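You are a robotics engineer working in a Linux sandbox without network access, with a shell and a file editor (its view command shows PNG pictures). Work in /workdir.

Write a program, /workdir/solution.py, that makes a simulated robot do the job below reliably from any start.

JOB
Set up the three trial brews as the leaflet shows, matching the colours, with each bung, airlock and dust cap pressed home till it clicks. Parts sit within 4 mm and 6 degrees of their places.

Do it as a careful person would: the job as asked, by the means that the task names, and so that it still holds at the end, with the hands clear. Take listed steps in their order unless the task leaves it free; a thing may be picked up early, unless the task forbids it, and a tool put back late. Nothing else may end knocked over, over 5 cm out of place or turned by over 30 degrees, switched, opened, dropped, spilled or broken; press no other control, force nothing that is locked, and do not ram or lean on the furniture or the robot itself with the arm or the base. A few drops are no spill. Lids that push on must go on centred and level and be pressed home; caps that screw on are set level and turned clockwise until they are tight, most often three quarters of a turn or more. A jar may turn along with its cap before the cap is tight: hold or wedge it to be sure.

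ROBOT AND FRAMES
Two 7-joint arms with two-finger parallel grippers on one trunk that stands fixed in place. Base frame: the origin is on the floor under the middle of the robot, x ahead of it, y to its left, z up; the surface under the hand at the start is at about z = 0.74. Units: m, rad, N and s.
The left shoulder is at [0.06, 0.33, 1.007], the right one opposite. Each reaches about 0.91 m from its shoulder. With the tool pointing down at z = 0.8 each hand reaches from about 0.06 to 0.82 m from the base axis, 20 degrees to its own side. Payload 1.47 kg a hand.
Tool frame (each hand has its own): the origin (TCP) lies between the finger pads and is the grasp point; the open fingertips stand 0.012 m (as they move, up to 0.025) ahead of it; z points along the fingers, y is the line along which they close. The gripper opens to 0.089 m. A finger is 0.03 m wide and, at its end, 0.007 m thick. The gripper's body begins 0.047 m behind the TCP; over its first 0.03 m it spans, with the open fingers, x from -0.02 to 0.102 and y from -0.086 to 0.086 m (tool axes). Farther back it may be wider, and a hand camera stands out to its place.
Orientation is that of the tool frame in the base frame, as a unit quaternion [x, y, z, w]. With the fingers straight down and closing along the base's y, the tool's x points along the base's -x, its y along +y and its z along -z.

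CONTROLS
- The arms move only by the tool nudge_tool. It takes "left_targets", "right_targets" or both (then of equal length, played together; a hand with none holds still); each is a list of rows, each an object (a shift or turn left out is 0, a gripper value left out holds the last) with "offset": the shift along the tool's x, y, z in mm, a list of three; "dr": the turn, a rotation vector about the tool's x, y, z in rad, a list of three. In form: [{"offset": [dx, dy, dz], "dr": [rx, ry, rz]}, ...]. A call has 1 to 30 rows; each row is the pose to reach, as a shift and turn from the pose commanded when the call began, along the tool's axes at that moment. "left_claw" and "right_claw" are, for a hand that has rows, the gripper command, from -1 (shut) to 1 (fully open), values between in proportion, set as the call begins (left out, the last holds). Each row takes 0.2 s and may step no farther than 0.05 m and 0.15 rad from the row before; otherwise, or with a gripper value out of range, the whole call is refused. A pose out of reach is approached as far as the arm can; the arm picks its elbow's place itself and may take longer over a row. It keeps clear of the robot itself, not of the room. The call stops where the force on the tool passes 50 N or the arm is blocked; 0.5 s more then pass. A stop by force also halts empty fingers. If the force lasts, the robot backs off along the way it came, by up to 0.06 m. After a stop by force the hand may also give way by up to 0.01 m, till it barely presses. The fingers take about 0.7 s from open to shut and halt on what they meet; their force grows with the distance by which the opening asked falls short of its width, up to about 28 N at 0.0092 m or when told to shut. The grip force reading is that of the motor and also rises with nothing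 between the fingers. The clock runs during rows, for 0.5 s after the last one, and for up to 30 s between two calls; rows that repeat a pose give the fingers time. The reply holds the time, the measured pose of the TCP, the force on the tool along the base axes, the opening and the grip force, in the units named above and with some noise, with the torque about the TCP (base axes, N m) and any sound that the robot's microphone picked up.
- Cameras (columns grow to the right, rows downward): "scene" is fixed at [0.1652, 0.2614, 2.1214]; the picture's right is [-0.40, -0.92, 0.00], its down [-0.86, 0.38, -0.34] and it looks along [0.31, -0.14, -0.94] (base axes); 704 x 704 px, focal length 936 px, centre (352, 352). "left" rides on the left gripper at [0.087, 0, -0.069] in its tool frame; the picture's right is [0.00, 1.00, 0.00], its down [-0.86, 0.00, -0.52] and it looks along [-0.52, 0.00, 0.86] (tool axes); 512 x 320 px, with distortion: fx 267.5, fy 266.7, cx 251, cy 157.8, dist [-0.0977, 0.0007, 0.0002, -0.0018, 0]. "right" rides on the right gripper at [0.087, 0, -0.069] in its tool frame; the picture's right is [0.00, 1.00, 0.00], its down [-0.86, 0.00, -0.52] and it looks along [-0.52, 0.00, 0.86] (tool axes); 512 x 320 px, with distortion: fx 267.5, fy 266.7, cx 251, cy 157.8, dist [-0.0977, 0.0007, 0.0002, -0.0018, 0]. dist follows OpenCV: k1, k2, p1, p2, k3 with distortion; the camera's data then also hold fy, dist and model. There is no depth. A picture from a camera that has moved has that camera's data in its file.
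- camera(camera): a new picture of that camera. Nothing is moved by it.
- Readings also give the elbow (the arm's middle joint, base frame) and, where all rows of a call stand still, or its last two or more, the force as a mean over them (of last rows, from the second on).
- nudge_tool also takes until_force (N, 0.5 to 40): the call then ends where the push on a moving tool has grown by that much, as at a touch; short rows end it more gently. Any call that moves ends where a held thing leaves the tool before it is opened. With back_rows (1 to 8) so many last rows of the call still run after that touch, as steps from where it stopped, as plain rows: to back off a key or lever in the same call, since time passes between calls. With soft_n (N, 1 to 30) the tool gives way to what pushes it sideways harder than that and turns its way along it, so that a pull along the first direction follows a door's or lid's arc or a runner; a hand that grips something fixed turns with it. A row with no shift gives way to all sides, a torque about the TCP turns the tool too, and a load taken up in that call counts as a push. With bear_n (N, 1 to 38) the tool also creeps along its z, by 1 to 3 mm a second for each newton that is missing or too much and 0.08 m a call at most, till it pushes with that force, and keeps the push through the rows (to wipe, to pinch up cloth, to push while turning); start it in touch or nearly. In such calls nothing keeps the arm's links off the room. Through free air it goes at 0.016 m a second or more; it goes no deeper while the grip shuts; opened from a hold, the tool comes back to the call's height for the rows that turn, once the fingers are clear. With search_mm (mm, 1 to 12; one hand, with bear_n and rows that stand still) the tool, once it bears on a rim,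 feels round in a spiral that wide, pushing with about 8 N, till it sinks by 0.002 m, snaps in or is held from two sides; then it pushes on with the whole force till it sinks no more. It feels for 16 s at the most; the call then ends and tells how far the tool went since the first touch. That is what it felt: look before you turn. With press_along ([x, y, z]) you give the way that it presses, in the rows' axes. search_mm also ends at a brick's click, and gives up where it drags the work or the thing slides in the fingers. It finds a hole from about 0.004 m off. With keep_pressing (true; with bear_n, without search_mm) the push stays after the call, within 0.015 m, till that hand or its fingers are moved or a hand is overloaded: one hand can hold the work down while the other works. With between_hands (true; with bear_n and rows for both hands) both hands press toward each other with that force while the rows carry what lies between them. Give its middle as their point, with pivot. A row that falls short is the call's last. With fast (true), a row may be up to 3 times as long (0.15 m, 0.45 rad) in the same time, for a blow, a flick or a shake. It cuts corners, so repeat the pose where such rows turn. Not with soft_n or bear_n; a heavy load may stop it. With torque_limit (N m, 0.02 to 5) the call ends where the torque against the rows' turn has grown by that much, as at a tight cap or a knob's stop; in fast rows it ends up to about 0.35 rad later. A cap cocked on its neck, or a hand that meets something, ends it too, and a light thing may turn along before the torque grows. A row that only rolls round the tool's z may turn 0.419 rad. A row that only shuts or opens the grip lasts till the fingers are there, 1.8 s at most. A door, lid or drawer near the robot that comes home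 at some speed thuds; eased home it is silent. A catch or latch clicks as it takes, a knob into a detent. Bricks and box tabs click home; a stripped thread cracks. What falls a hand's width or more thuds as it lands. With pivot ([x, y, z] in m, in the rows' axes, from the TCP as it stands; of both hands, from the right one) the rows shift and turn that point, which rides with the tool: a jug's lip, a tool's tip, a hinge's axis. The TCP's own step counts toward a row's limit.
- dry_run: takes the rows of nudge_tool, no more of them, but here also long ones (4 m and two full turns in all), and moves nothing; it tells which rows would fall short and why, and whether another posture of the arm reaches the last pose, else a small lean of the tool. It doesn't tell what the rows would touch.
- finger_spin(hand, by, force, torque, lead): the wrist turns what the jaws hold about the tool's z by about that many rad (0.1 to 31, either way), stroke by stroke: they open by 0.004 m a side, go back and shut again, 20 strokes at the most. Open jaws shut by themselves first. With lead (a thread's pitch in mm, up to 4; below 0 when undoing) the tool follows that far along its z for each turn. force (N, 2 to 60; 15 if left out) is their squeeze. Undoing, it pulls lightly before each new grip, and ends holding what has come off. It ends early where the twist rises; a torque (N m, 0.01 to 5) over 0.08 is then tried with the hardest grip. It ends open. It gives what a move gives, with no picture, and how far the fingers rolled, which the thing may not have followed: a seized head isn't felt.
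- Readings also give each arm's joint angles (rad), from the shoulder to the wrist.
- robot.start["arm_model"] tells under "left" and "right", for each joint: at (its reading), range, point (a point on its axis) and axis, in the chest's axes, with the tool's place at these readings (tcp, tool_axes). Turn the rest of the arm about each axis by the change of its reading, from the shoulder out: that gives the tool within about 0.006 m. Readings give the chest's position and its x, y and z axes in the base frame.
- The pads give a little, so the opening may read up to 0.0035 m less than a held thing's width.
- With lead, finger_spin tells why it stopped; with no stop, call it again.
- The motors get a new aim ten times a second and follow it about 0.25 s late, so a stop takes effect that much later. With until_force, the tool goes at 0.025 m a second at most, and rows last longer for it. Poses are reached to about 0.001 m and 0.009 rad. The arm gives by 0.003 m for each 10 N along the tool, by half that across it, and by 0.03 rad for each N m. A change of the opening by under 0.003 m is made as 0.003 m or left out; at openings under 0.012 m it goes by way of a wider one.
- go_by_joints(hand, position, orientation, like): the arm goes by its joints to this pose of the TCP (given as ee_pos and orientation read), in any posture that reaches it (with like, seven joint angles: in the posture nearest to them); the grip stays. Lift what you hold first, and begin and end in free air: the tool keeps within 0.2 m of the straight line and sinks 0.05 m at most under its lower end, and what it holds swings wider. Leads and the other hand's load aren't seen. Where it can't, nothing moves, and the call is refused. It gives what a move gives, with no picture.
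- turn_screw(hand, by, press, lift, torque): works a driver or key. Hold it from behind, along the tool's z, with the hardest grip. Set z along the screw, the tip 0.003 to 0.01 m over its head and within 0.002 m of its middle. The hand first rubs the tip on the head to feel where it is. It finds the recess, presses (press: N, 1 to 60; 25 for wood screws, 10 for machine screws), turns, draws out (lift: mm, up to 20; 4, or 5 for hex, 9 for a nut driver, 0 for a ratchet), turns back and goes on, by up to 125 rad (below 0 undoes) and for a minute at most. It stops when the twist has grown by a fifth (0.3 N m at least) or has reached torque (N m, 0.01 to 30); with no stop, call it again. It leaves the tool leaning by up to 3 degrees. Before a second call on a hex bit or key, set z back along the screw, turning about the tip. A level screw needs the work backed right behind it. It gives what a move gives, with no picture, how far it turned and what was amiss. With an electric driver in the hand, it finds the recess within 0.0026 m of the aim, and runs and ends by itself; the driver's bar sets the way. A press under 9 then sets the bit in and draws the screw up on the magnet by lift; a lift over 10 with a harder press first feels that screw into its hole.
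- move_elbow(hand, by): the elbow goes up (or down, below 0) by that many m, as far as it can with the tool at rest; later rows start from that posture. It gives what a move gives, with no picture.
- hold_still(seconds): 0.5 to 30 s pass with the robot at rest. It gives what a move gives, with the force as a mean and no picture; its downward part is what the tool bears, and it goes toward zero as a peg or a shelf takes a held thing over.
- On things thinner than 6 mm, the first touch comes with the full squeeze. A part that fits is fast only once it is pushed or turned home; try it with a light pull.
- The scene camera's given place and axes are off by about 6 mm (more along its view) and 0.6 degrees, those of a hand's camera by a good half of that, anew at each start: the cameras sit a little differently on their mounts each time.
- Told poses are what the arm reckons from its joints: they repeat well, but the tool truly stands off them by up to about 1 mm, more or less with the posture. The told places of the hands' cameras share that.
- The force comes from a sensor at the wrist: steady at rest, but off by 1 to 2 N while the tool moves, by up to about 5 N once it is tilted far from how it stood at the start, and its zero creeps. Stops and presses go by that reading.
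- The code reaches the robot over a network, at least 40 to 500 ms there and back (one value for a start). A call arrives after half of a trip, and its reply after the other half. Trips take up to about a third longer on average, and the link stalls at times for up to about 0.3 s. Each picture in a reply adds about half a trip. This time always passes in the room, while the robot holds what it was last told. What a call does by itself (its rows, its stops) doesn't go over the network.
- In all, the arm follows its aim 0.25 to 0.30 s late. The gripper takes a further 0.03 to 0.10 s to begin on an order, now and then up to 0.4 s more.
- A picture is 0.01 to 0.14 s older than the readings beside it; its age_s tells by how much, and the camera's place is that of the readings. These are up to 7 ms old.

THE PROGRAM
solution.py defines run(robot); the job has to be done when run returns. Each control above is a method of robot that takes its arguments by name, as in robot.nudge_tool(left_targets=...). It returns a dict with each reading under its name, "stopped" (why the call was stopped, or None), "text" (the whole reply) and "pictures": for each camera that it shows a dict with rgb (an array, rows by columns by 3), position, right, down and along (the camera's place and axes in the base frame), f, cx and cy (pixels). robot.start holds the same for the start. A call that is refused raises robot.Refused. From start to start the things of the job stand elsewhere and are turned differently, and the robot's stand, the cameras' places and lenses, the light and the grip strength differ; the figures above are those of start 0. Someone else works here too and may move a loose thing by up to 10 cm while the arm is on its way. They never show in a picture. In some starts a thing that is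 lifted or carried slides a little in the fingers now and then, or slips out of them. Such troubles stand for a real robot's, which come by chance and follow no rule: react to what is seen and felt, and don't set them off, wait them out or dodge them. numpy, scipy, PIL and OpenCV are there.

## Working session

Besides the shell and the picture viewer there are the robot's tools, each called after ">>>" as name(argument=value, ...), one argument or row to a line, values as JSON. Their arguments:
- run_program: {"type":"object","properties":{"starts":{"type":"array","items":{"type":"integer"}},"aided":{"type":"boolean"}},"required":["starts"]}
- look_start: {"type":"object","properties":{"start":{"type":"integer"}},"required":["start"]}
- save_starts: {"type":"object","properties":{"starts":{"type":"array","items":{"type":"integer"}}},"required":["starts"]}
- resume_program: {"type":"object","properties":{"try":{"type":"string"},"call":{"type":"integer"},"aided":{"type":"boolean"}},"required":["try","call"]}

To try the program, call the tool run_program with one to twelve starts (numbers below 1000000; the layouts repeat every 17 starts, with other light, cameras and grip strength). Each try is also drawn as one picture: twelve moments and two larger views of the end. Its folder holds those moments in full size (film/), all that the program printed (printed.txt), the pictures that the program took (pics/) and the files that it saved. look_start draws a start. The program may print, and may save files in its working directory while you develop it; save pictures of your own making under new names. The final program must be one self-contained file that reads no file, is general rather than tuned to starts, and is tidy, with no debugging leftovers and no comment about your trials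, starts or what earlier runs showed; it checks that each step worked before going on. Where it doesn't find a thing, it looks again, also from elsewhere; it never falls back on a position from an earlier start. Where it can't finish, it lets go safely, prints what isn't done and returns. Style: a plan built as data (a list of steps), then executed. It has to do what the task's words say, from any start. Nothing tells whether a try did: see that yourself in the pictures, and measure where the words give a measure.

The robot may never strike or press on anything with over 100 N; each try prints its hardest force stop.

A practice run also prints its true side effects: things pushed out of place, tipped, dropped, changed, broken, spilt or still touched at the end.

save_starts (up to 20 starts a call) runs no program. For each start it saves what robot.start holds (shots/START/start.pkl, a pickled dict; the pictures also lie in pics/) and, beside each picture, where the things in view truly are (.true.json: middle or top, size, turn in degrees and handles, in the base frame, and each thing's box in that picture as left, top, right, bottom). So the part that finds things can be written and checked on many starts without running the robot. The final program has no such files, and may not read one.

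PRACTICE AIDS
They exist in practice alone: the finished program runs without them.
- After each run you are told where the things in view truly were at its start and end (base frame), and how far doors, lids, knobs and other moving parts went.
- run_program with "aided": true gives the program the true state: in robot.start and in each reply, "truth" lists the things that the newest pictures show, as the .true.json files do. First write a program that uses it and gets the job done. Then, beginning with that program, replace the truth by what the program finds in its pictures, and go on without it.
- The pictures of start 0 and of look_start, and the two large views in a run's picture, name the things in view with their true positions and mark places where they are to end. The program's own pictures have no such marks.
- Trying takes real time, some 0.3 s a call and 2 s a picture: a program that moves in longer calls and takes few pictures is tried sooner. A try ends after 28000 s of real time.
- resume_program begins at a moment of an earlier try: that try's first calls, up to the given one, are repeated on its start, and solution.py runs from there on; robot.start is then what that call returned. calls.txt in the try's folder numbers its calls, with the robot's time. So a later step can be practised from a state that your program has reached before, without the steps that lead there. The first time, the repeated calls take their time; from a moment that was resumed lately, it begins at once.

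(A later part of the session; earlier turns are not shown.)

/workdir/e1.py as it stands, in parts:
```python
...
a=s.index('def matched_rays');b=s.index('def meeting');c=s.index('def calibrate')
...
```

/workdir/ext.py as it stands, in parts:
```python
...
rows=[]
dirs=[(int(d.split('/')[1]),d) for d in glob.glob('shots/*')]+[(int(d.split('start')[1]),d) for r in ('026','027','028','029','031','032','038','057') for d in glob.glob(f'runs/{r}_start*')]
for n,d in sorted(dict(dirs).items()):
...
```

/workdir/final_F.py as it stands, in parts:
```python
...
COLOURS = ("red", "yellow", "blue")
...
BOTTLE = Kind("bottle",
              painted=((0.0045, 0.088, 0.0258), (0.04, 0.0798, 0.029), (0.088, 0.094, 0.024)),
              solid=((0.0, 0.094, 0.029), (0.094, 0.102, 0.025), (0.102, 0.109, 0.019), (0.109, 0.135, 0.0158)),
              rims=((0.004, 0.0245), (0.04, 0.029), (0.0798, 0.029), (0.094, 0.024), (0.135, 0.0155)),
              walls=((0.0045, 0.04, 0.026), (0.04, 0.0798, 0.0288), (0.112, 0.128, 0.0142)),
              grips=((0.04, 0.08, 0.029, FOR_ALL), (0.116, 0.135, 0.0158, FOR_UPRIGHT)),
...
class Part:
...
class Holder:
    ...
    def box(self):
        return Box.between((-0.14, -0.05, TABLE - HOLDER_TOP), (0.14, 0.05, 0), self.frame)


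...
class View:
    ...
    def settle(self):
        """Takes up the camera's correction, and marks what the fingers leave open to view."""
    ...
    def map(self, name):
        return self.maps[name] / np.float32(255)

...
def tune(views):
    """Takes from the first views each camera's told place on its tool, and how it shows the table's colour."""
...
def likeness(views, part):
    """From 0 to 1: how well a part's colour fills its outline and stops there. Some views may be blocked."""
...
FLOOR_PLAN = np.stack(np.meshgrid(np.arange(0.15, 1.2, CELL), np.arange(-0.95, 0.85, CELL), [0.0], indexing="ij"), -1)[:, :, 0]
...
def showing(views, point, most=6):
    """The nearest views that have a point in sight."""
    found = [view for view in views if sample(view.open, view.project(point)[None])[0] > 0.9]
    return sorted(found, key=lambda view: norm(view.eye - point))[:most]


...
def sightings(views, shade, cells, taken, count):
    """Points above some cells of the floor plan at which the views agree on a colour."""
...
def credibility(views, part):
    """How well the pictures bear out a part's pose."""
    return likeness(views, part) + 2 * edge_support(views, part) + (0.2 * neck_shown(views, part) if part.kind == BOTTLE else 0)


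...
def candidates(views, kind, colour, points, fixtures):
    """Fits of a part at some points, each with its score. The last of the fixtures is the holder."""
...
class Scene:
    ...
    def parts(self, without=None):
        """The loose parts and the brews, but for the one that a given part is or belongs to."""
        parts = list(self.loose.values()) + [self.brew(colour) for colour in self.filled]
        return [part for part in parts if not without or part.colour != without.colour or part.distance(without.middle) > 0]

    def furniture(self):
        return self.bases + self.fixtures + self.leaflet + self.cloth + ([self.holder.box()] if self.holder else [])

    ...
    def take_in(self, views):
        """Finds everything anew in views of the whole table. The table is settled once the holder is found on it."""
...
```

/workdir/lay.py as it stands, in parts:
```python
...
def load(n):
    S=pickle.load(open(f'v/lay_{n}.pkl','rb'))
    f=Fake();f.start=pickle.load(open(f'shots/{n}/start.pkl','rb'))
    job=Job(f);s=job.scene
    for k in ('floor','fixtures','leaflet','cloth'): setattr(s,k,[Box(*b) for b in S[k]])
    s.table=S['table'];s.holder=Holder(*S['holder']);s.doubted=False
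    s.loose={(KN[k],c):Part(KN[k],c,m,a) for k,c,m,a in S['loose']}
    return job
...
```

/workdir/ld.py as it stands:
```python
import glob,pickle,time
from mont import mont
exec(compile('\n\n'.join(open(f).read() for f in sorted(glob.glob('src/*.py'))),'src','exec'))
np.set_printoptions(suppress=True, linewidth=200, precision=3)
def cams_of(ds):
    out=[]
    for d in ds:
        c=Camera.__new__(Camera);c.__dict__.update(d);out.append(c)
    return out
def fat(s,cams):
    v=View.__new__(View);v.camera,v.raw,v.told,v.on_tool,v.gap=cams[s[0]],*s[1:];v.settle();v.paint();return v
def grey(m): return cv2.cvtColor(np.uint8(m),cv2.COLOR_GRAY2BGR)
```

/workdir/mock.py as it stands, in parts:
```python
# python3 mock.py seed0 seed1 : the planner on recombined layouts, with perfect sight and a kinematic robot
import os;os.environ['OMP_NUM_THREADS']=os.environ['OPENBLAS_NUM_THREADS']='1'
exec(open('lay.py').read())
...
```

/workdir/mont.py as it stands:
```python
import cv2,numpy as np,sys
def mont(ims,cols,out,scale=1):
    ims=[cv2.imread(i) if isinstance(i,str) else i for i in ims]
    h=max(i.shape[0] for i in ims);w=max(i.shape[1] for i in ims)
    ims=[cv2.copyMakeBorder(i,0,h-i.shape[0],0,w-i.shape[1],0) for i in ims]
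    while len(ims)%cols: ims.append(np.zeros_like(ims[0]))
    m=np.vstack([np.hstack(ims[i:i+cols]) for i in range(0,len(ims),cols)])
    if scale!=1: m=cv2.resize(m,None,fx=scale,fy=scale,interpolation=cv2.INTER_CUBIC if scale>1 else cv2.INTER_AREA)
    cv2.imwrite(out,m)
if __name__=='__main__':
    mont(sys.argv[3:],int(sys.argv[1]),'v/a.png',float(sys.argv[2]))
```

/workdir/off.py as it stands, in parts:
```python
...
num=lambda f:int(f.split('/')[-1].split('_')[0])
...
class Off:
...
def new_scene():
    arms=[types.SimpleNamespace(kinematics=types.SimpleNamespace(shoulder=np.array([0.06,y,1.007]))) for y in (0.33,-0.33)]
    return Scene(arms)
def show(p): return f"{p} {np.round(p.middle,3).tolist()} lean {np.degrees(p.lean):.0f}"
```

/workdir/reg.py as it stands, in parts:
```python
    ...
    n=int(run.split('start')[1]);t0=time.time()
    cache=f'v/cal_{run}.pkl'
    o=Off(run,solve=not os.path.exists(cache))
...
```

```bash
cd /workdir && sed -n 446,570p final_F.py; cat > q45.py <<'E'
from off import *
o=Off('066_start234');tune(o.first)
sc=new_scene();sc.search=lambda *a,**k:None;sc.take_in(o.first);del sc.search
views=o.first
cells = FLOOR_PLAN[np.ix_(sc.table.any(1), sc.table.any(0))]
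solid = sc.leaflet + [sc.holder.box()]
for colour in COLOURS:
    taken = sc.floor[1:] + sc.furniture() + [p for p in sc.parts()]
    pts = sightings(views, colour+" bottle", cells, taken, 4)
    print(colour,[np.round(p,3).tolist() for p in pts])
    c=candidates(views,BOTTLE,colour,pts,solid)
    for s,p in c: print('   ',round(s,2),show(p))
    sc.loose[BOTTLE,colour]=c[0][1]
for f in o.files[12:50]:
    d=json.load(open(f[:-3]+'json'));p,a=np.array(d['position']),np.array(d['along'])
    print(num(f),p,np.round(p+a*(0.8-p[2])/a[2],2))
E
python3 q45.py
```

```text
class Camera:
    """The lens of a hand camera, and how far it truly sits from its told place."""

    def __init__(self, picture, tool):
        self.focal = np.array([picture["f"], picture.get("fy", picture["f"])])
        self.middle = np.array([picture["cx"], picture["cy"]])
        self.dist = np.array(picture.get("dist", np.zeros(5)), float)
        self.shape = picture["rgb"].shape[:2]
        self.on_tool = np.linalg.inv(tool) @ self.told(picture)
        self.error = np.zeros(6)
        self.table_colour = np.array([125.0, 133.0, 100.0])
        self.sights = self.sight(np.indices(self.shape)[::-1].reshape(2, -1).T).reshape(*self.shape, 3)

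    @staticmethod
    def told(picture):
        axes = np.array([picture["right"], picture["down"], picture["along"]]).T
        return pose(Rotation.from_matrix(axes).as_matrix(), picture["position"])

    def correction(self):
        return pose(turn(self.error[3:]), self.error[:3])

    def sight(self, pixels):
        """The directions of pixels, in the camera's frame."""
        matrix = np.array([[self.focal[0], 0, self.middle[0]], [0, self.focal[1], self.middle[1]], [0, 0, 1]])
        flat = cv2.undistortPointsIter(np.array(pixels, float).reshape(-1, 1, 2), matrix, self.dist, None, None,
                                       (cv2.TERM_CRITERIA_COUNT, 20, 0))[:, 0]
        return unit(np.c_[flat, np.ones(len(flat))])

    def pixels(self, points):
        """The pixels of points in the camera's frame; far off the picture where they are out of view."""
        depth = np.maximum(points[..., 2], 1e-6)
        x, y = points[..., 0] / depth, points[..., 1] / depth
        r2 = np.minimum(x * x + y * y, 2.2)
        k1, k2, p1, p2, k3 = self.dist
        radial = 1 + r2 * (k1 + r2 * (k2 + r2 * k3))
        x, y = np.clip(x, -3, 3), np.clip(y, -3, 3)
        bent = np.stack([x * radial + 2 * p1 * x * y + p2 * (r2 + 2 * x * x),
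                         y * radial + p1 * (r2 + 2 * y * y) + 2 * p2 * x * y], -1)
        return bent * self.focal + self.middle


def sample(image, pixels):
    """Interpolated values of a picture; zero outside it."""
    flat = pixels.reshape(-1, 2).astype(np.float32)
    rows = np.vstack([flat, np.zeros((-len(flat) % 1024, 2), np.float32)]).reshape(-1, 1024, 2)
    if not len(flat):
        return np.zeros(pixels.shape[:-1] + image.shape[2:], np.float32)
    values = cv2.remap(image, rows, None, cv2.INTER_LINEAR).reshape(-1, *image.shape[2:])
    return values[:len(flat)].reshape(pixels.shape[:-1] + image.shape[2:])


def fingertip(gap):
    """How far the fingertips stand ahead of the TCP at an opening."""
    return np.sqrt(0.055 ** 2 - (gap / 2 - 0.009) ** 2) - 0.0299


def finger_boxes(gap):
    """Both fingers as boxes (low corner, high corner) in the tool frame: ends, shanks and links."""
    tip, face = fingertip(gap), gap / 2
    one = [((-0.016, face, tip - 0.007), (0.016, face + 0.007, tip)),
           ((-0.015, face, tip - 0.042), (0.015, face + 0.013, tip - 0.008)),
           ((-0.015, face, tip - 0.060), (0.015, face + 0.026, tip - 0.042)),
           ((-0.009, face + 0.015, tip - 0.085), (0.009, face + 0.043, tip - 0.056))]
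    return one + [((a[0], -b[1], a[2]), (b[0], -a[1], b[2])) for a, b in one]


class View:
    """One picture of a hand camera."""

    def __init__(self, camera, picture, tool, gap):
        self.camera, self.gap, self.raw = camera, gap, picture["rgb"]
        self.told = Camera.told(picture)
        self.on_tool = np.linalg.inv(tool) @ self.told
        self.settle()

    def settle(self):
        """Takes up the camera's correction, and marks what the fingers leave open to view."""
        self.frame, self.tool = self.told @ self.camera.correction(), self.told @ np.linalg.inv(self.camera.on_tool)
        self.eye = self.frame[:3, 3]
        hidden = np.zeros(self.camera.shape, np.uint8)
        for low, high in finger_boxes(self.gap):
            if high[2] > -0.04:
                corners = grid(*zip(np.maximum(low, [-1, -1, -0.05]), high))
                outline = cv2.convexHull(self.project(apply(self.tool, corners)).round().astype(np.int32))
                cv2.fillConvexPoly(hidden, outline, 1)
        self.open = 1 - cv2.dilate(hidden, np.ones((7, 7), np.uint8)).astype(np.float32)

    def paint(self):
        """Makes maps of the colours that matter and of the edges, with the light's cast and brightness taken out."""
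        rgb = cv2.GaussianBlur(self.raw.astype(np.float32), (0, 0), 0.6)
        rgb *= np.array([0.9, 1.0, 0.72], np.float32) / self.camera.table_colour.astype(np.float32)
        light = rgb.sum(2)
        r, g, b = np.moveaxis((rgb + 0.02) / (light[..., None] + 0.06), 2, 0)
        lit = ramp(light, 0.3, 0.55)
        maps = {"red": ramp(r - 2 * g + b, 0.07, 0.21) * lit,
                "yellow": ramp(g - b, 0.16, 0.27) * ramp(r - g, -0.04, 0.04) * lit,
                "blue": ramp(b - r, -0.06, 0.16) * ramp(light, 0.2, 0.4),
                "glass": ramp(g - r, 0.045, 0.085) * ramp(b - g, 0.0, -0.03),
                "green": ramp(r - 2 * g + b, -0.09, -0.12) * ramp(r - g, 0.01, -0.01) * lit,
                "white": ramp(r - 2 * g + b, -0.115, -0.085) * ramp(np.abs(r - g - 0.01), 0.05, 0.035)
                * ramp(light, 1.2, 1.8)}
        brown = ramp(r - g, 0.04, 0.09) * ramp(g - b, 0.02, 0.05) * (1 - maps["red"]) * (1 - maps["yellow"])
        maps["wood"] = brown * ramp(light, 1.5, 2.0) * ramp(g - b, 0.08, 0.11)
        maps["dark wood"] = brown - maps["wood"]
        plum = np.maximum(ramp(g - b - 0.55 * (r - g), 0.025, 0.0), 0.6 * ramp(g - b, 0.12, 0.09) * ramp(light, 1.4, 1.1))
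        maps["red bottle"] = ramp(r - g, 0.17, 0.29) * ramp(light, 0.7, 1.0) * ramp(g - b, 0.01, 0.04)
        maps["yellow bottle"] = maps["yellow"]
        maps["blue bottle"] = np.maximum(maps["blue"], plum * ramp(r - g, 0.0, 0.04) * ramp(light, 1.7, 1.3) * lit)
        maps.update({f"{colour} brew": np.maximum(maps[colour], maps[f"{colour} bottle"]) for colour in COLOURS})
        self.maps = {name: (255 * values).astype(np.uint8) for name, values in maps.items()}
        down, right = np.gradient(np.log(cv2.GaussianBlur(rgb, (0, 0), 0.5) + 0.15), axis=(0, 1))
        tensor = np.stack([(right * right).sum(2), (right * down).sum(2), (down * down).sum(2)], -1)
        strength = np.sqrt(tensor[..., 0] + tensor[..., 2])[..., None] + 1e-6
        self.edges = (10000 * tensor / (strength * (strength + 0.08))).astype(np.int16)     # xx, xy, yy

    def map(self, name):
        return self.maps[name] / np.float32(255)

    def project(self, points):
        return self.camera.pixels((points - self.eye) @ self.frame[:3, :3])

    def rays(self, pixels):
        return self.camera.sight(pixels) @ self.frame[:3, :3].T

red [[0.709, 0.495, 0.792], [0.574, -0.27, 0.773], [0.659, -0.17, 0.77], [0.739, -0.149, 0.79]]
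    1.43 red bottle [0.698, 0.479, 0.818] lean 0
    1.02 red bottle [0.712, 0.492, 0.805] lean 53
    0.97 red bottle [0.698, 0.479, 0.803] lean 180
    0.81 red bottle [0.693, 0.466, 0.785] lean 112
    0.34 red bottle [0.737, -0.149, 0.81] lean 177
    0.3 red bottle [0.739, -0.144, 0.813] lean 27
    0.28 red bottle [0.647, -0.181, 0.818] lean 12
    0.13 red bottle [0.74, -0.169, 0.786] lean 90
yellow [[0.555, 0.22, 0.79], [0.6, -0.099, 0.772], [0.639, -0.32, 0.772], [0.82, -0.264, 0.813]]
    1.41 yellow bottle [0.553, 0.201, 0.788] lean 72
    0.96 yellow bottle [0.557, 0.237, 0.776] lean 116
    0.82 yellow bottle [0.559, 0.241, 0.786] lean 92
    0.7 yellow bottle [0.552, 0.2, 0.788] lean 101
    0.35 yellow bottle [0.638, -0.314, 0.808] lean 0
    0.27 yellow bottle [0.652, -0.316, 0.767] lean 83
    0.09 yellow bottle [0.595, -0.093, 0.831] lean 20
    0.03 yellow bottle [0.634, -0.311, 0.754] lean 93
blue [[0.71, 0.355, 0.791], [0.639, -0.234, 0.772], [0.82, -0.221, 0.813], [0.675, -0.1, 0.77]]
    1.28 blue bottle [0.701, 0.349, 0.818] lean 0
    0.99 blue bottle [0.7, 0.348, 0.805] lean 176
    0.79 blue bottle [0.729, 0.371, 0.792] lean 122
    0.76 blue bottle [0.711, 0.358, 0.809] lean 52
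    0.33 blue bottle [0.816, -0.204, 0.797] lean 133
    0.29 blue bottle [0.716, -0.122, 0.788] lean 84
    0.29 blue bottle [0.673, -0.116, 0.818] lean 29
    0.29 blue bottle [0.614, -0.194, 0.771] lean 89
116 [0.69  0.271 0.973] [0.5  0.17 0.8 ]
120 [0.628 0.026 0.956] [0.46 0.12 0.8 ]
127 [0.392 0.11  0.956] [0.49 0.28 0.8 ]
134 [0.544 0.13  0.923] [0.55 0.19 0.8 ]
141 [0.546 0.13  0.94 ] [0.55 0.2  0.8 ]
146 [0.573 0.239 0.988] [0.53 0.06 0.8 ]
150 [0.583 0.278 0.988] [0.54 0.1  0.8 ]
167 [ 0.47  -0.101  1.016] [ 0.41 -0.14  0.8 ]
172 [ 0.311 -0.193  1.026] [ 0.43 -0.12  0.8 ]
176 [ 0.539 -0.228  1.038] [ 0.54 -0.2   0.8 ]
183 [ 0.43  -0.276  1.012] [ 0.43 -0.27  0.8 ]
189 [ 0.431 -0.277  1.053] [ 0.43 -0.27  0.8 ]
195 [0.692 0.107 1.068] [0.69 0.11 0.8 ]
199 [0.531 0.06  1.103] [0.53 0.07 0.8 ]
209 [0.781 0.377 1.036] [0.64 0.38 0.8 ]
215 [0.592 0.622 0.993] [0.59 0.38 0.8 ]
220 [0.521 0.457 0.993] [0.73 0.34 0.8 ]
228 [0.731 0.534 1.006] [0.7  0.48 0.8 ]
234 [0.73  0.535 1.052] [0.7  0.47 0.8 ]
239 [0.681 0.2   1.021] [0.62 0.2  0.8 ]
246 [0.602 0.02  1.057] [0.53 0.02 0.8 ]
251 [ 0.59  -0.099  1.04 ] [ 0.5 -0.   0.8]
258 [0.705 0.191 1.036] [0.57 0.19 0.8 ]
266 [0.461 0.107 1.036] [ 0.49 -0.02  0.8 ]
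282 [0.645 0.602 1.034] [0.57 0.48 0.8 ]
286 [0.781 0.379 1.036] [0.64 0.38 0.8 ]
293 [0.539 0.404 0.996] [0.66 0.62 0.8 ]
298 [0.582 0.131 0.973] [0.77 0.24 0.8 ]
304 [0.694 0.346 0.956] [0.69 0.29 0.8 ]
314 [0.77  0.095 0.969] [0.67 0.09 0.8 ]
324 [0.683 0.253 0.929] [0.68 0.25 0.8 ]
331 [0.684 0.253 0.956] [0.68 0.25 0.8 ]
337 [0.706 0.273 0.887] [1.99 5.07 0.8 ]
340 [0.687 0.319 0.887] [1.98 5.15 0.8 ]
360 [ 0.585 -0.162  0.921] [ 0.52 -0.2   0.8 ]
363 [ 0.639 -0.346  0.923] [ 0.56 -0.35  0.8 ]
371 [ 0.448 -0.328  0.891] [ 0.5  -0.23  0.8 ]
377 [ 0.614 -0.342  0.883] [ 0.59 -0.3   0.8 ]
```

```bash
cd /workdir && nproc && cat > q46.py <<'E'
import os;os.environ['OMP_NUM_THREADS']=os.environ['OPENBLAS_NUM_THREADS']='1'
from off import *
import sys
cv2.setNumThreads(1)
o=Off('066_start234');tune(o.first)
base={h:c.error.copy() for h,c in o.cams.items()};print(base)
sc=new_scene();sc.search=lambda *a,**k:None;sc.take_in(o.first);del sc.search
views=o.first
cells = FLOOR_PLAN[np.ix_(sc.table.any(1), sc.table.any(0))]
solid = sc.leaflet + [sc.holder.box()]
for seed in range(int(sys.argv[1]),int(sys.argv[2])):
    R=np.random.default_rng(seed)
    for h,c in o.cams.items(): c.error=base[h]+R.normal(0,1,6)*np.array([3e-4]*3+[7e-4]*3)
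    for v in views: v.settle()
    sc.loose={}
    for colour in ('red','blue'):
        taken = sc.floor[1:] + sc.furniture() + [p for p in sc.parts()]
        pts = sightings(views, colour+" bottle", cells, taken, 4)
        c=candidates(views,BOTTLE,colour,pts,solid)
        print(seed,colour,[np.round(p,2).tolist() for p in pts],[(round(float(s),2),show(p)) for s,p in c[:3]],flush=True)
        sc.loose[BOTTLE,colour]=c[0][1]
    red=sc.loose[BOTTLE,'red'];asblue=replace(red,colour='blue');near=showing(views,red.middle)
    print('   red as blue',round(credibility(near,asblue),2),round(likeness(near,asblue),2),'true blue',round(likeness(showing(views,c[0][1].middle),c[0][1]),2))
E
for k in 0 1 2 3; do python3 q46.py $((k*3)) $((k*3+3)) > v/q46_$k.txt 2>&1 & done; wait; cat v/q46_*.txt | cut -c1-330
python3 - <<'E'
import cv2,numpy as np
from mont import mont
mont([cv2.imread(f'/workdir/runs/066_start234/pics/{n:03d}_left.png') for n in (79,87,96,103,112,209,282,286,293)],3,'/workdir/v/a.png',0.9)
E
```

```text
2
{'left': array([0.003, 0.   , 0.005, 0.005, 0.002, 0.   ]), 'right': array([ 0.002,  0.   , -0.006,  0.002,  0.   ,  0.008])}
0 red [[0.71, 0.49, 0.79], [0.57, -0.27, 0.77], [0.66, -0.17, 0.77], [0.74, -0.15, 0.79]] [(1.43, 'red bottle [0.698, 0.479, 0.818] lean 0'), (1.0, 'red bottle [0.712, 0.493, 0.803] lean 53'), (0.89, 'red bottle [0.698, 0.479, 0.808] lean 180')]
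0 blue [[0.71, 0.35, 0.79], [0.64, -0.23, 0.77], [0.73, 0.52, 0.77], [0.67, -0.1, 0.77]] [(1.29, 'blue bottle [0.698, 0.479, 0.818] lean 0'), (1.28, 'blue bottle [0.701, 0.349, 0.818] lean 0'), (0.99, 'blue bottle [0.7, 0.348, 0.805] lean 175')]
   red as blue 1.2 0.66 true blue 0.66
1 red [[0.71, 0.49, 0.79], [0.57, -0.27, 0.77], [0.66, -0.17, 0.77], [0.74, -0.15, 0.79]] [(1.38, 'red bottle [0.698, 0.479, 0.818] lean 0'), (1.01, 'red bottle [0.711, 0.491, 0.805] lean 52'), (0.82, 'red bottle [0.725, 0.504, 0.79] lean 121')]
1 blue [[0.71, 0.35, 0.79], [0.64, -0.23, 0.77], [0.82, -0.22, 0.81], [0.67, -0.1, 0.77]] [(1.26, 'blue bottle [0.7, 0.349, 0.818] lean 0'), (0.97, 'blue bottle [0.7, 0.348, 0.805] lean 176'), (0.82, 'blue bottle [0.725, 0.367, 0.796] lean 130')]
   red as blue 1.16 0.65 true blue 0.72
2 red [[0.71, 0.49, 0.79], [0.66, -0.17, 0.77], [0.57, -0.27, 0.77], [0.74, -0.15, 0.79]] [(1.4, 'red bottle [0.698, 0.479, 0.818] lean 0'), (1.03, 'red bottle [0.708, 0.488, 0.809] lean 50'), (0.95, 'red bottle [0.697, 0.477, 0.808] lean 180')]
2 blue [[0.71, 0.35, 0.79], [0.64, -0.23, 0.77], [0.67, -0.1, 0.77], [0.82, -0.22, 0.81]] [(1.26, 'blue bottle [0.7, 0.349, 0.818] lean 0'), (0.91, 'blue bottle [0.701, 0.349, 0.803] lean 180'), (0.79, 'blue bottle [0.729, 0.371, 0.792] lean 123')]
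   red as blue 1.17 0.65 true blue 0.72
{'left': array([0.003, 0.   , 0.005, 0.005, 0.002, 0.   ]), 'right': array([ 0.002,  0.   , -0.006,  0.002,  0.   ,  0.008])}
3 red [[0.71, 0.49, 0.79], [0.57, -0.27, 0.77], [0.66, -0.17, 0.77], [0.74, -0.15, 0.79]] [(1.43, 'red bottle [0.699, 0.478, 0.818] lean 0'), (1.05, 'red bottle [0.711, 0.491, 0.805] lean 53'), (0.84, 'red bottle [0.724, 0.504, 0.791] lean 124')]
3 blue [[0.71, 0.35, 0.79], [0.64, -0.23, 0.77], [0.73, 0.52, 0.77], [0.67, -0.1, 0.77]] [(1.29, 'blue bottle [0.698, 0.478, 0.818] lean 0'), (1.27, 'blue bottle [0.701, 0.349, 0.818] lean 0'), (1.27, 'blue bottle [0.701, 0.349, 0.818] lean 0')]
   red as blue 1.19 0.65 true blue 0.65
4 red [[0.71, 0.5, 0.79], [0.57, -0.27, 0.77], [0.66, -0.17, 0.77], [0.74, -0.15, 0.79]] [(1.39, 'red bottle [0.699, 0.48, 0.818] lean 0'), (1.02, 'red bottle [0.712, 0.492, 0.804] lean 53'), (0.88, 'red bottle [0.699, 0.479, 0.808] lean 180')]
4 blue [[0.71, 0.36, 0.79], [0.64, -0.23, 0.77], [0.73, 0.52, 0.77], [0.82, -0.22, 0.81]] [(1.28, 'blue bottle [0.701, 0.349, 0.818] lean 0'), (1.27, 'blue bottle [0.699, 0.48, 0.818] lean 0'), (0.99, 'blue bottle [0.7, 0.349, 0.805] lean 175')]
   red as blue 1.14 0.66 true blue 0.72
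5 red [[0.71, 0.49, 0.79], [0.57, -0.27, 0.77], [0.66, -0.17, 0.77], [0.74, -0.15, 0.79]] [(1.43, 'red bottle [0.699, 0.479, 0.818] lean 0'), (1.03, 'red bottle [0.712, 0.491, 0.805] lean 53'), (0.9, 'red bottle [0.698, 0.478, 0.808] lean 180')]
5 blue [[0.71, 0.35, 0.79], [0.64, -0.23, 0.77], [0.73, 0.52, 0.77], [0.67, -0.1, 0.77]] [(1.3, 'blue bottle [0.699, 0.479, 0.818] lean 0'), (1.28, 'blue bottle [0.701, 0.349, 0.818] lean 0'), (1.28, 'blue bottle [0.701, 0.348, 0.818] lean 0')]
   red as blue 1.2 0.66 true blue 0.66
{'left': array([0.003, 0.   , 0.005, 0.005, 0.002, 0.   ]), 'right': array([ 0.002,  0.   , -0.006,  0.002,  0.   ,  0.008])}
6 red [[0.71, 0.49, 0.79], [0.66, -0.17, 0.77], [0.57, -0.27, 0.77], [0.74, -0.15, 0.79]] [(1.41, 'red bottle [0.698, 0.479, 0.818] lean 0'), (1.03, 'red bottle [0.711, 0.491, 0.806] lean 53'), (0.94, 'red bottle [0.698, 0.477, 0.808] lean 180')]
6 blue [[0.71, 0.35, 0.79], [0.64, -0.23, 0.77], [0.82, -0.22, 0.81], [0.67, -0.1, 0.77]] [(1.27, 'blue bottle [0.701, 0.349, 0.818] lean 0'), (0.89, 'blue bottle [0.7, 0.348, 0.808] lean 180'), (0.78, 'blue bottle [0.73, 0.371, 0.79] lean 122')]
   red as blue 1.18 0.65 true blue 0.71
7 red [[0.71, 0.5, 0.79], [0.57, -0.27, 0.77], [0.66, -0.17, 0.77], [0.74, -0.15, 0.79]] [(1.4, 'red bottle [0.698, 0.48, 0.818] lean 0'), (1.02, 'red bottle [0.711, 0.491, 0.805] lean 52'), (0.94, 'red bottle [0.697, 0.478, 0.808] lean 180')]
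7 blue [[0.71, 0.36, 0.79], [0.64, -0.23, 0.77], [0.73, 0.52, 0.77], [0.67, -0.1, 0.77]] [(1.28, 'blue bottle [0.698, 0.479, 0.818] lean 0'), (1.27, 'blue bottle [0.7, 0.349, 0.818] lean 0'), (1.0, 'blue bottle [0.7, 0.348, 0.805] lean 176')]
   red as blue 1.18 0.65 true blue 0.65
8 red [[0.71, 0.5, 0.79], [0.57, -0.27, 0.77], [0.66, -0.17, 0.77], [0.74, -0.15, 0.79]] [(1.37, 'red bottle [0.699, 0.48, 0.818] lean 0'), (1.03, 'red bottle [0.712, 0.493, 0.804] lean 53'), (0.85, 'red bottle [0.698, 0.48, 0.808] lean 180')]
8 blue [[0.71, 0.36, 0.79], [0.64, -0.23, 0.77], [0.73, 0.52, 0.77], [0.67, -0.1, 0.77]] [(1.26, 'blue bottle [0.699, 0.48, 0.818] lean 0'), (1.25, 'blue bottle [0.701, 0.349, 0.818] lean 0'), (1.25, 'blue bottle [0.7, 0.349, 0.818] lean 0')]
   red as blue 1.15 0.66 true blue 0.66
{'left': array([0.003, 0.   , 0.005, 0.005, 0.002, 0.   ]), 'right': array([ 0.002,  0.   , -0.006,  0.002,  0.   ,  0.008])}
9 red [[0.71, 0.5, 0.79], [0.66, -0.17, 0.77], [0.57, -0.27, 0.77], [0.74, -0.15, 0.79]] [(1.43, 'red bottle [0.698, 0.479, 0.818] lean 0'), (1.0, 'red bottle [0.711, 0.493, 0.804] lean 53'), (0.98, 'red bottle [0.698, 0.479, 0.803] lean 180')]
9 blue [[0.71, 0.35, 0.79], [0.64, -0.23, 0.77], [0.67, -0.1, 0.77], [0.73, 0.52, 0.77]] [(1.3, 'blue bottle [0.698, 0.479, 0.818] lean 0'), (1.28, 'blue bottle [0.701, 0.349, 0.818] lean 0'), (0.98, 'blue bottle [0.7, 0.349, 0.805] lean 176')]
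   red as blue 1.2 0.66 true blue 0.66
10 red [[0.71, 0.5, 0.79], [0.57, -0.27, 0.77], [0.66, -0.17, 0.77], [0.74, -0.15, 0.79]] [(1.42, 'red bottle [0.699, 0.479, 0.818] lean 0'), (1.01, 'red bottle [0.697, 0.478, 0.807] lean 164'), (0.99, 'red bottle [0.712, 0.493, 0.803] lean 53')]
10 blue [[0.71, 0.36, 0.79], [0.64, -0.23, 0.77], [0.73, 0.52, 0.77], [0.67, -0.1, 0.77]] [(1.29, 'blue bottle [0.699, 0.479, 0.818] lean 0'), (1.28, 'blue bottle [0.701, 0.349, 0.818] lean 0'), (1.28, 'blue bottle [0.7, 0.349, 0.818] lean 0')]
   red as blue 1.19 0.66 true blue 0.66
11 red [[0.71, 0.49, 0.79], [0.57, -0.27, 0.77], [0.66, -0.17, 0.77], [0.74, -0.15, 0.79]] [(1.36, 'red bottle [0.698, 0.48, 0.818] lean 0'), (1.01, 'red bottle [0.697, 0.478, 0.806] lean 165'), (1.0, 'red bottle [0.712, 0.492, 0.805] lean 52')]
11 blue [[0.71, 0.36, 0.79], [0.64, -0.23, 0.77], [0.82, -0.22, 0.81], [0.73, 0.52, 0.77]] [(1.27, 'blue bottle [0.7, 0.349, 0.818] lean 0'), (1.26, 'blue bottle [0.698, 0.479, 0.818] lean 0'), (0.97, 'blue bottle [0.7, 0.348, 0.805] lean 176')]
   red as blue 1.16 0.65 true blue 0.72
```

View /workdir/v/a.png

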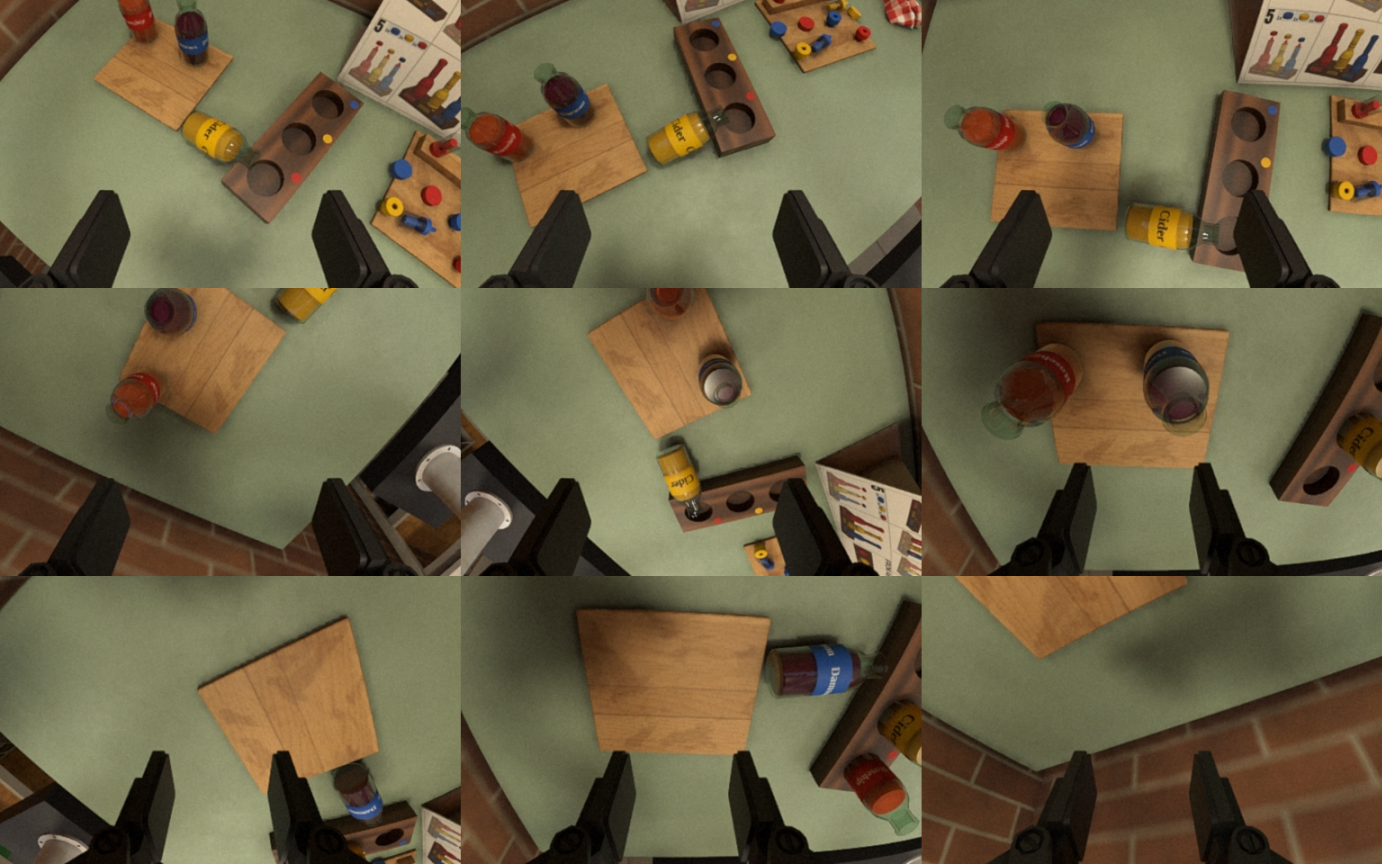

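```bash
cd /workdir && python3 - <<'E'
import cv2,numpy as np
from mont import mont
ims=[]
for n in (209,215,220,228,234,239,246,251,258):
    im=cv2.imread(f'/workdir/runs/066_start234/pics/{n:03d}_left.png');cv2.putText(im,str(n),(4,24),0,0.9,(255,255,255),2);ims.append(im)
mont(ims,3,'/workdir/v/a.png',0.9)
E
cat > q47.py <<'E'
import os;os.environ['OMP_NUM_THREADS']=os.environ['OPENBLAS_NUM_THREADS']='1'
from off import *
import sys
cv2.setNumThreads(1)
runs=[d.split('/')[-1] for r in sys.argv[2:] for d in sorted(glob.glob(f'runs/{r}_start*'))]
k,m=map(int,sys.argv[1].split('/'))
for run in runs[k::m]:
    n=int(run.split('start')[1]);cache=f'v/cal_{run}.pkl'
    o=Off(run,solve=not os.path.exists(cache))
    if os.path.exists(cache):
        for h,e in pickle.load(open(cache,'rb')).items(): o.cams[h].error=e
    else: pickle.dump({h:c.error for h,c in o.cams.items()},open(cache,'wb'))
    tune(o.first)
    lay=pickle.load(open(f'v/lay_{n%17}.pkl','rb'))
    bottles={c:Part(BOTTLE,c,m_,ax) for k_,c,m_,ax in lay['loose'] if k_=='bottle'}
    def table():
        return ' '.join(f"{lab[0]}>{c[0]}{likeness(showing(o.first,p.middle),replace(p,colour=lab)):.2f}" for lab,c in (('red','red'),('red','blue'),('red','yellow'),('blue','blue'),('blue','red'),('yellow','red')) for p in [bottles[c]])
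    a=table()
    for v in o.first: v.maps['blue bottle']=(v.maps['blue bottle']*(1-v.map('red bottle'))).astype(np.uint8)
    print(run,a,'|',' '.join(table().split()[3:5]),flush=True)
E
(python3 q47.py 0/2 057 065 066 > v/q47_0.txt 2>&1 & python3 q47.py 1/2 057 065 066 > v/q47_1.txt 2>&1; wait); sort v/q47_*.txt; sed -n 712,740p final_F.py
```

```text
057_start216 r>r0.75 r>b0.00 r>y0.04 b>b0.75 b>r0.35 y>r0.01 | b>b0.75 b>r0.04
057_start217 r>r0.77 r>b0.01 r>y0.00 b>b0.71 b>r0.62 y>r0.02 | b>b0.71 b>r0.10
057_start218 r>r0.75 r>b0.01 r>y0.00 b>b0.74 b>r0.58 y>r0.02 | b>b0.73 b>r0.12
057_start219 r>r0.62 r>b0.00 r>y0.06 b>b0.63 b>r0.39 y>r0.01 | b>b0.63 b>r0.10
057_start220 r>r0.71 r>b0.01 r>y0.04 b>b0.74 b>r0.42 y>r0.05 | b>b0.73 b>r0.04
057_start221 r>r0.75 r>b0.00 r>y0.03 b>b0.80 b>r0.46 y>r0.02 | b>b0.80 b>r0.06
057_start222 r>r0.77 r>b0.00 r>y0.00 b>b0.74 b>r0.64 y>r0.00 | b>b0.74 b>r0.10
057_start223 r>r0.73 r>b0.00 r>y0.00 b>b0.79 b>r0.42 y>r0.01 | b>b0.79 b>r0.07
057_start224 r>r0.69 r>b0.01 r>y0.00 b>b0.65 b>r0.50 y>r0.02 | b>b0.64 b>r0.12
057_start225 r>r0.73 r>b0.00 r>y0.02 b>b0.72 b>r0.60 y>r0.01 | b>b0.71 b>r0.12
057_start226 r>r0.57 r>b0.01 r>y0.04 b>b0.60 b>r0.40 y>r0.00 | b>b0.59 b>r0.10
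057_start227 r>r0.72 r>b0.00 r>y0.04 b>b0.76 b>r0.36 y>r0.00 | b>b0.76 b>r0.04
065_start219 r>r0.62 r>b0.00 r>y0.06 b>b0.64 b>r0.39 y>r0.01 | b>b0.63 b>r0.10
065_start220 r>r0.71 r>b0.01 r>y0.04 b>b0.75 b>r0.42 y>r0.05 | b>b0.73 b>r0.04
065_start309 r>r0.65 r>b0.01 r>y0.00 b>b0.68 b>r0.43 y>r0.01 | b>b0.68 b>r0.09
065_start312 r>r0.80 r>b0.00 r>y0.06 b>b0.80 b>r0.52 y>r0.05 | b>b0.79 b>r0.07
065_start321 r>r0.66 r>b0.00 r>y0.06 b>b0.63 b>r0.37 y>r0.01 | b>b0.63 b>r0.11
065_start326 r>r0.66 r>b0.01 r>y0.00 b>b0.65 b>r0.48 y>r0.01 | b>b0.65 b>r0.14
065_start333 r>r0.68 r>b0.00 r>y0.01 b>b0.56 b>r0.53 y>r0.01 | b>b0.56 b>r0.16
065_start345 r>r0.59 r>b0.00 r>y0.04 b>b0.64 b>r0.38 y>r0.00 | b>b0.64 b>r0.09
065_start381 r>r0.59 r>b0.00 r>y0.06 b>b0.72 b>r0.34 y>r0.01 | b>b0.72 b>r0.08
065_start436 r>r0.69 r>b0.01 r>y0.00 b>b0.61 b>r0.48 y>r0.02 | b>b0.61 b>r0.10
066_start228 r>r0.66 r>b0.00 r>y0.06 b>b0.75 b>r0.39 y>r0.01 | b>b0.75 b>r0.07
066_start229 r>r0.71 r>b0.00 r>y0.02 b>b0.78 b>r0.23 y>r0.00 | b>b0.78 b>r0.02
066_start230 r>r0.74 r>b0.01 r>y0.03 b>b0.60 b>r0.59 y>r0.03 | b>b0.59 b>r0.12
066_start231 r>r0.66 r>b0.00 r>y0.02 b>b0.62 b>r0.53 y>r0.03 | b>b0.61 b>r0.16
066_start232 r>r0.65 r>b0.00 r>y0.00 b>b0.60 b>r0.47 y>r0.01 | b>b0.60 b>r0.12
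066_start233 r>r0.73 r>b0.00 r>y0.04 b>b0.73 b>r0.38 y>r0.01 | b>b0.73 b>r0.04
066_start234 r>r0.78 r>b0.00 r>y0.00 b>b0.72 b>r0.65 y>r0.02 | b>b0.72 b>r0.09
066_start235 r>r0.75 r>b0.01 r>y0.00 b>b0.76 b>r0.63 y>r0.01 | b>b0.76 b>r0.10
066_start236 r>r0.61 r>b0.00 r>y0.05 b>b0.63 b>r0.39 y>r0.01 | b>b0.63 b>r0.08
066_start237 r>r0.67 r>b0.00 r>y0.03 b>b0.76 b>r0.41 y>r0.04 | b>b0.75 b>r0.06
066_start238 r>r0.79 r>b0.00 r>y0.03 b>b0.79 b>r0.56 y>r0.02 | b>b0.79 b>r0.04
066_start239 r>r0.78 r>b0.00 r>y0.00 b>b0.81 b>r0.66 y>r0.00 | b>b0.81 b>r0.09
def window(view, point, radius):
    """The rows and columns of a view round a point."""
    middle = view.project(point)
    half = 1.25 * radius * view.camera.focal[0] / max((point - view.eye) @ view.frame[:3, 2], 0.04)
    low = np.clip(middle - half, 0, view.camera.shape[::-1]).astype(int)
    high = np.clip(middle + half + 1, 0, view.camera.shape[::-1]).astype(int)
    return slice(low[1], high[1]), slice(low[0], high[0])


def drawn(view, part, cylinders):
    """A window round a part, and the distance of its pixels from the outline of some of its cylinders."""
    where = window(view, part.middle, part.kind.size + 0.008)
    rays = view.camera.sights[where] @ view.frame[:3, :3].T
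    distance = outline_distance(view.eye, rays.reshape(-1, 3), part.foot, part.axis, cylinders)
    return where, distance.reshape(rays.shape[:2])


def likeness(views, part):
    """From 0 to 1: how well a part's colour fills its outline and stops there. Some views may be blocked."""
    scores = []
    for view in views:
        where, distance = drawn(view, part, part.kind.painted)
        seen, colour, inside = view.open[where], view.maps[part.shade][where] / 255, distance < 0
        if np.sum(seen * inside) > 0.4 * inside.sum():
            around = np.sum(seen * colour * ~inside * (distance < 0.005))
            scores.append(np.sum(seen * inside * colour) / (np.sum(seen * inside) + around))
    return np.mean(sorted(scores)[len(scores) // 4:]) if scores else 0.0
```

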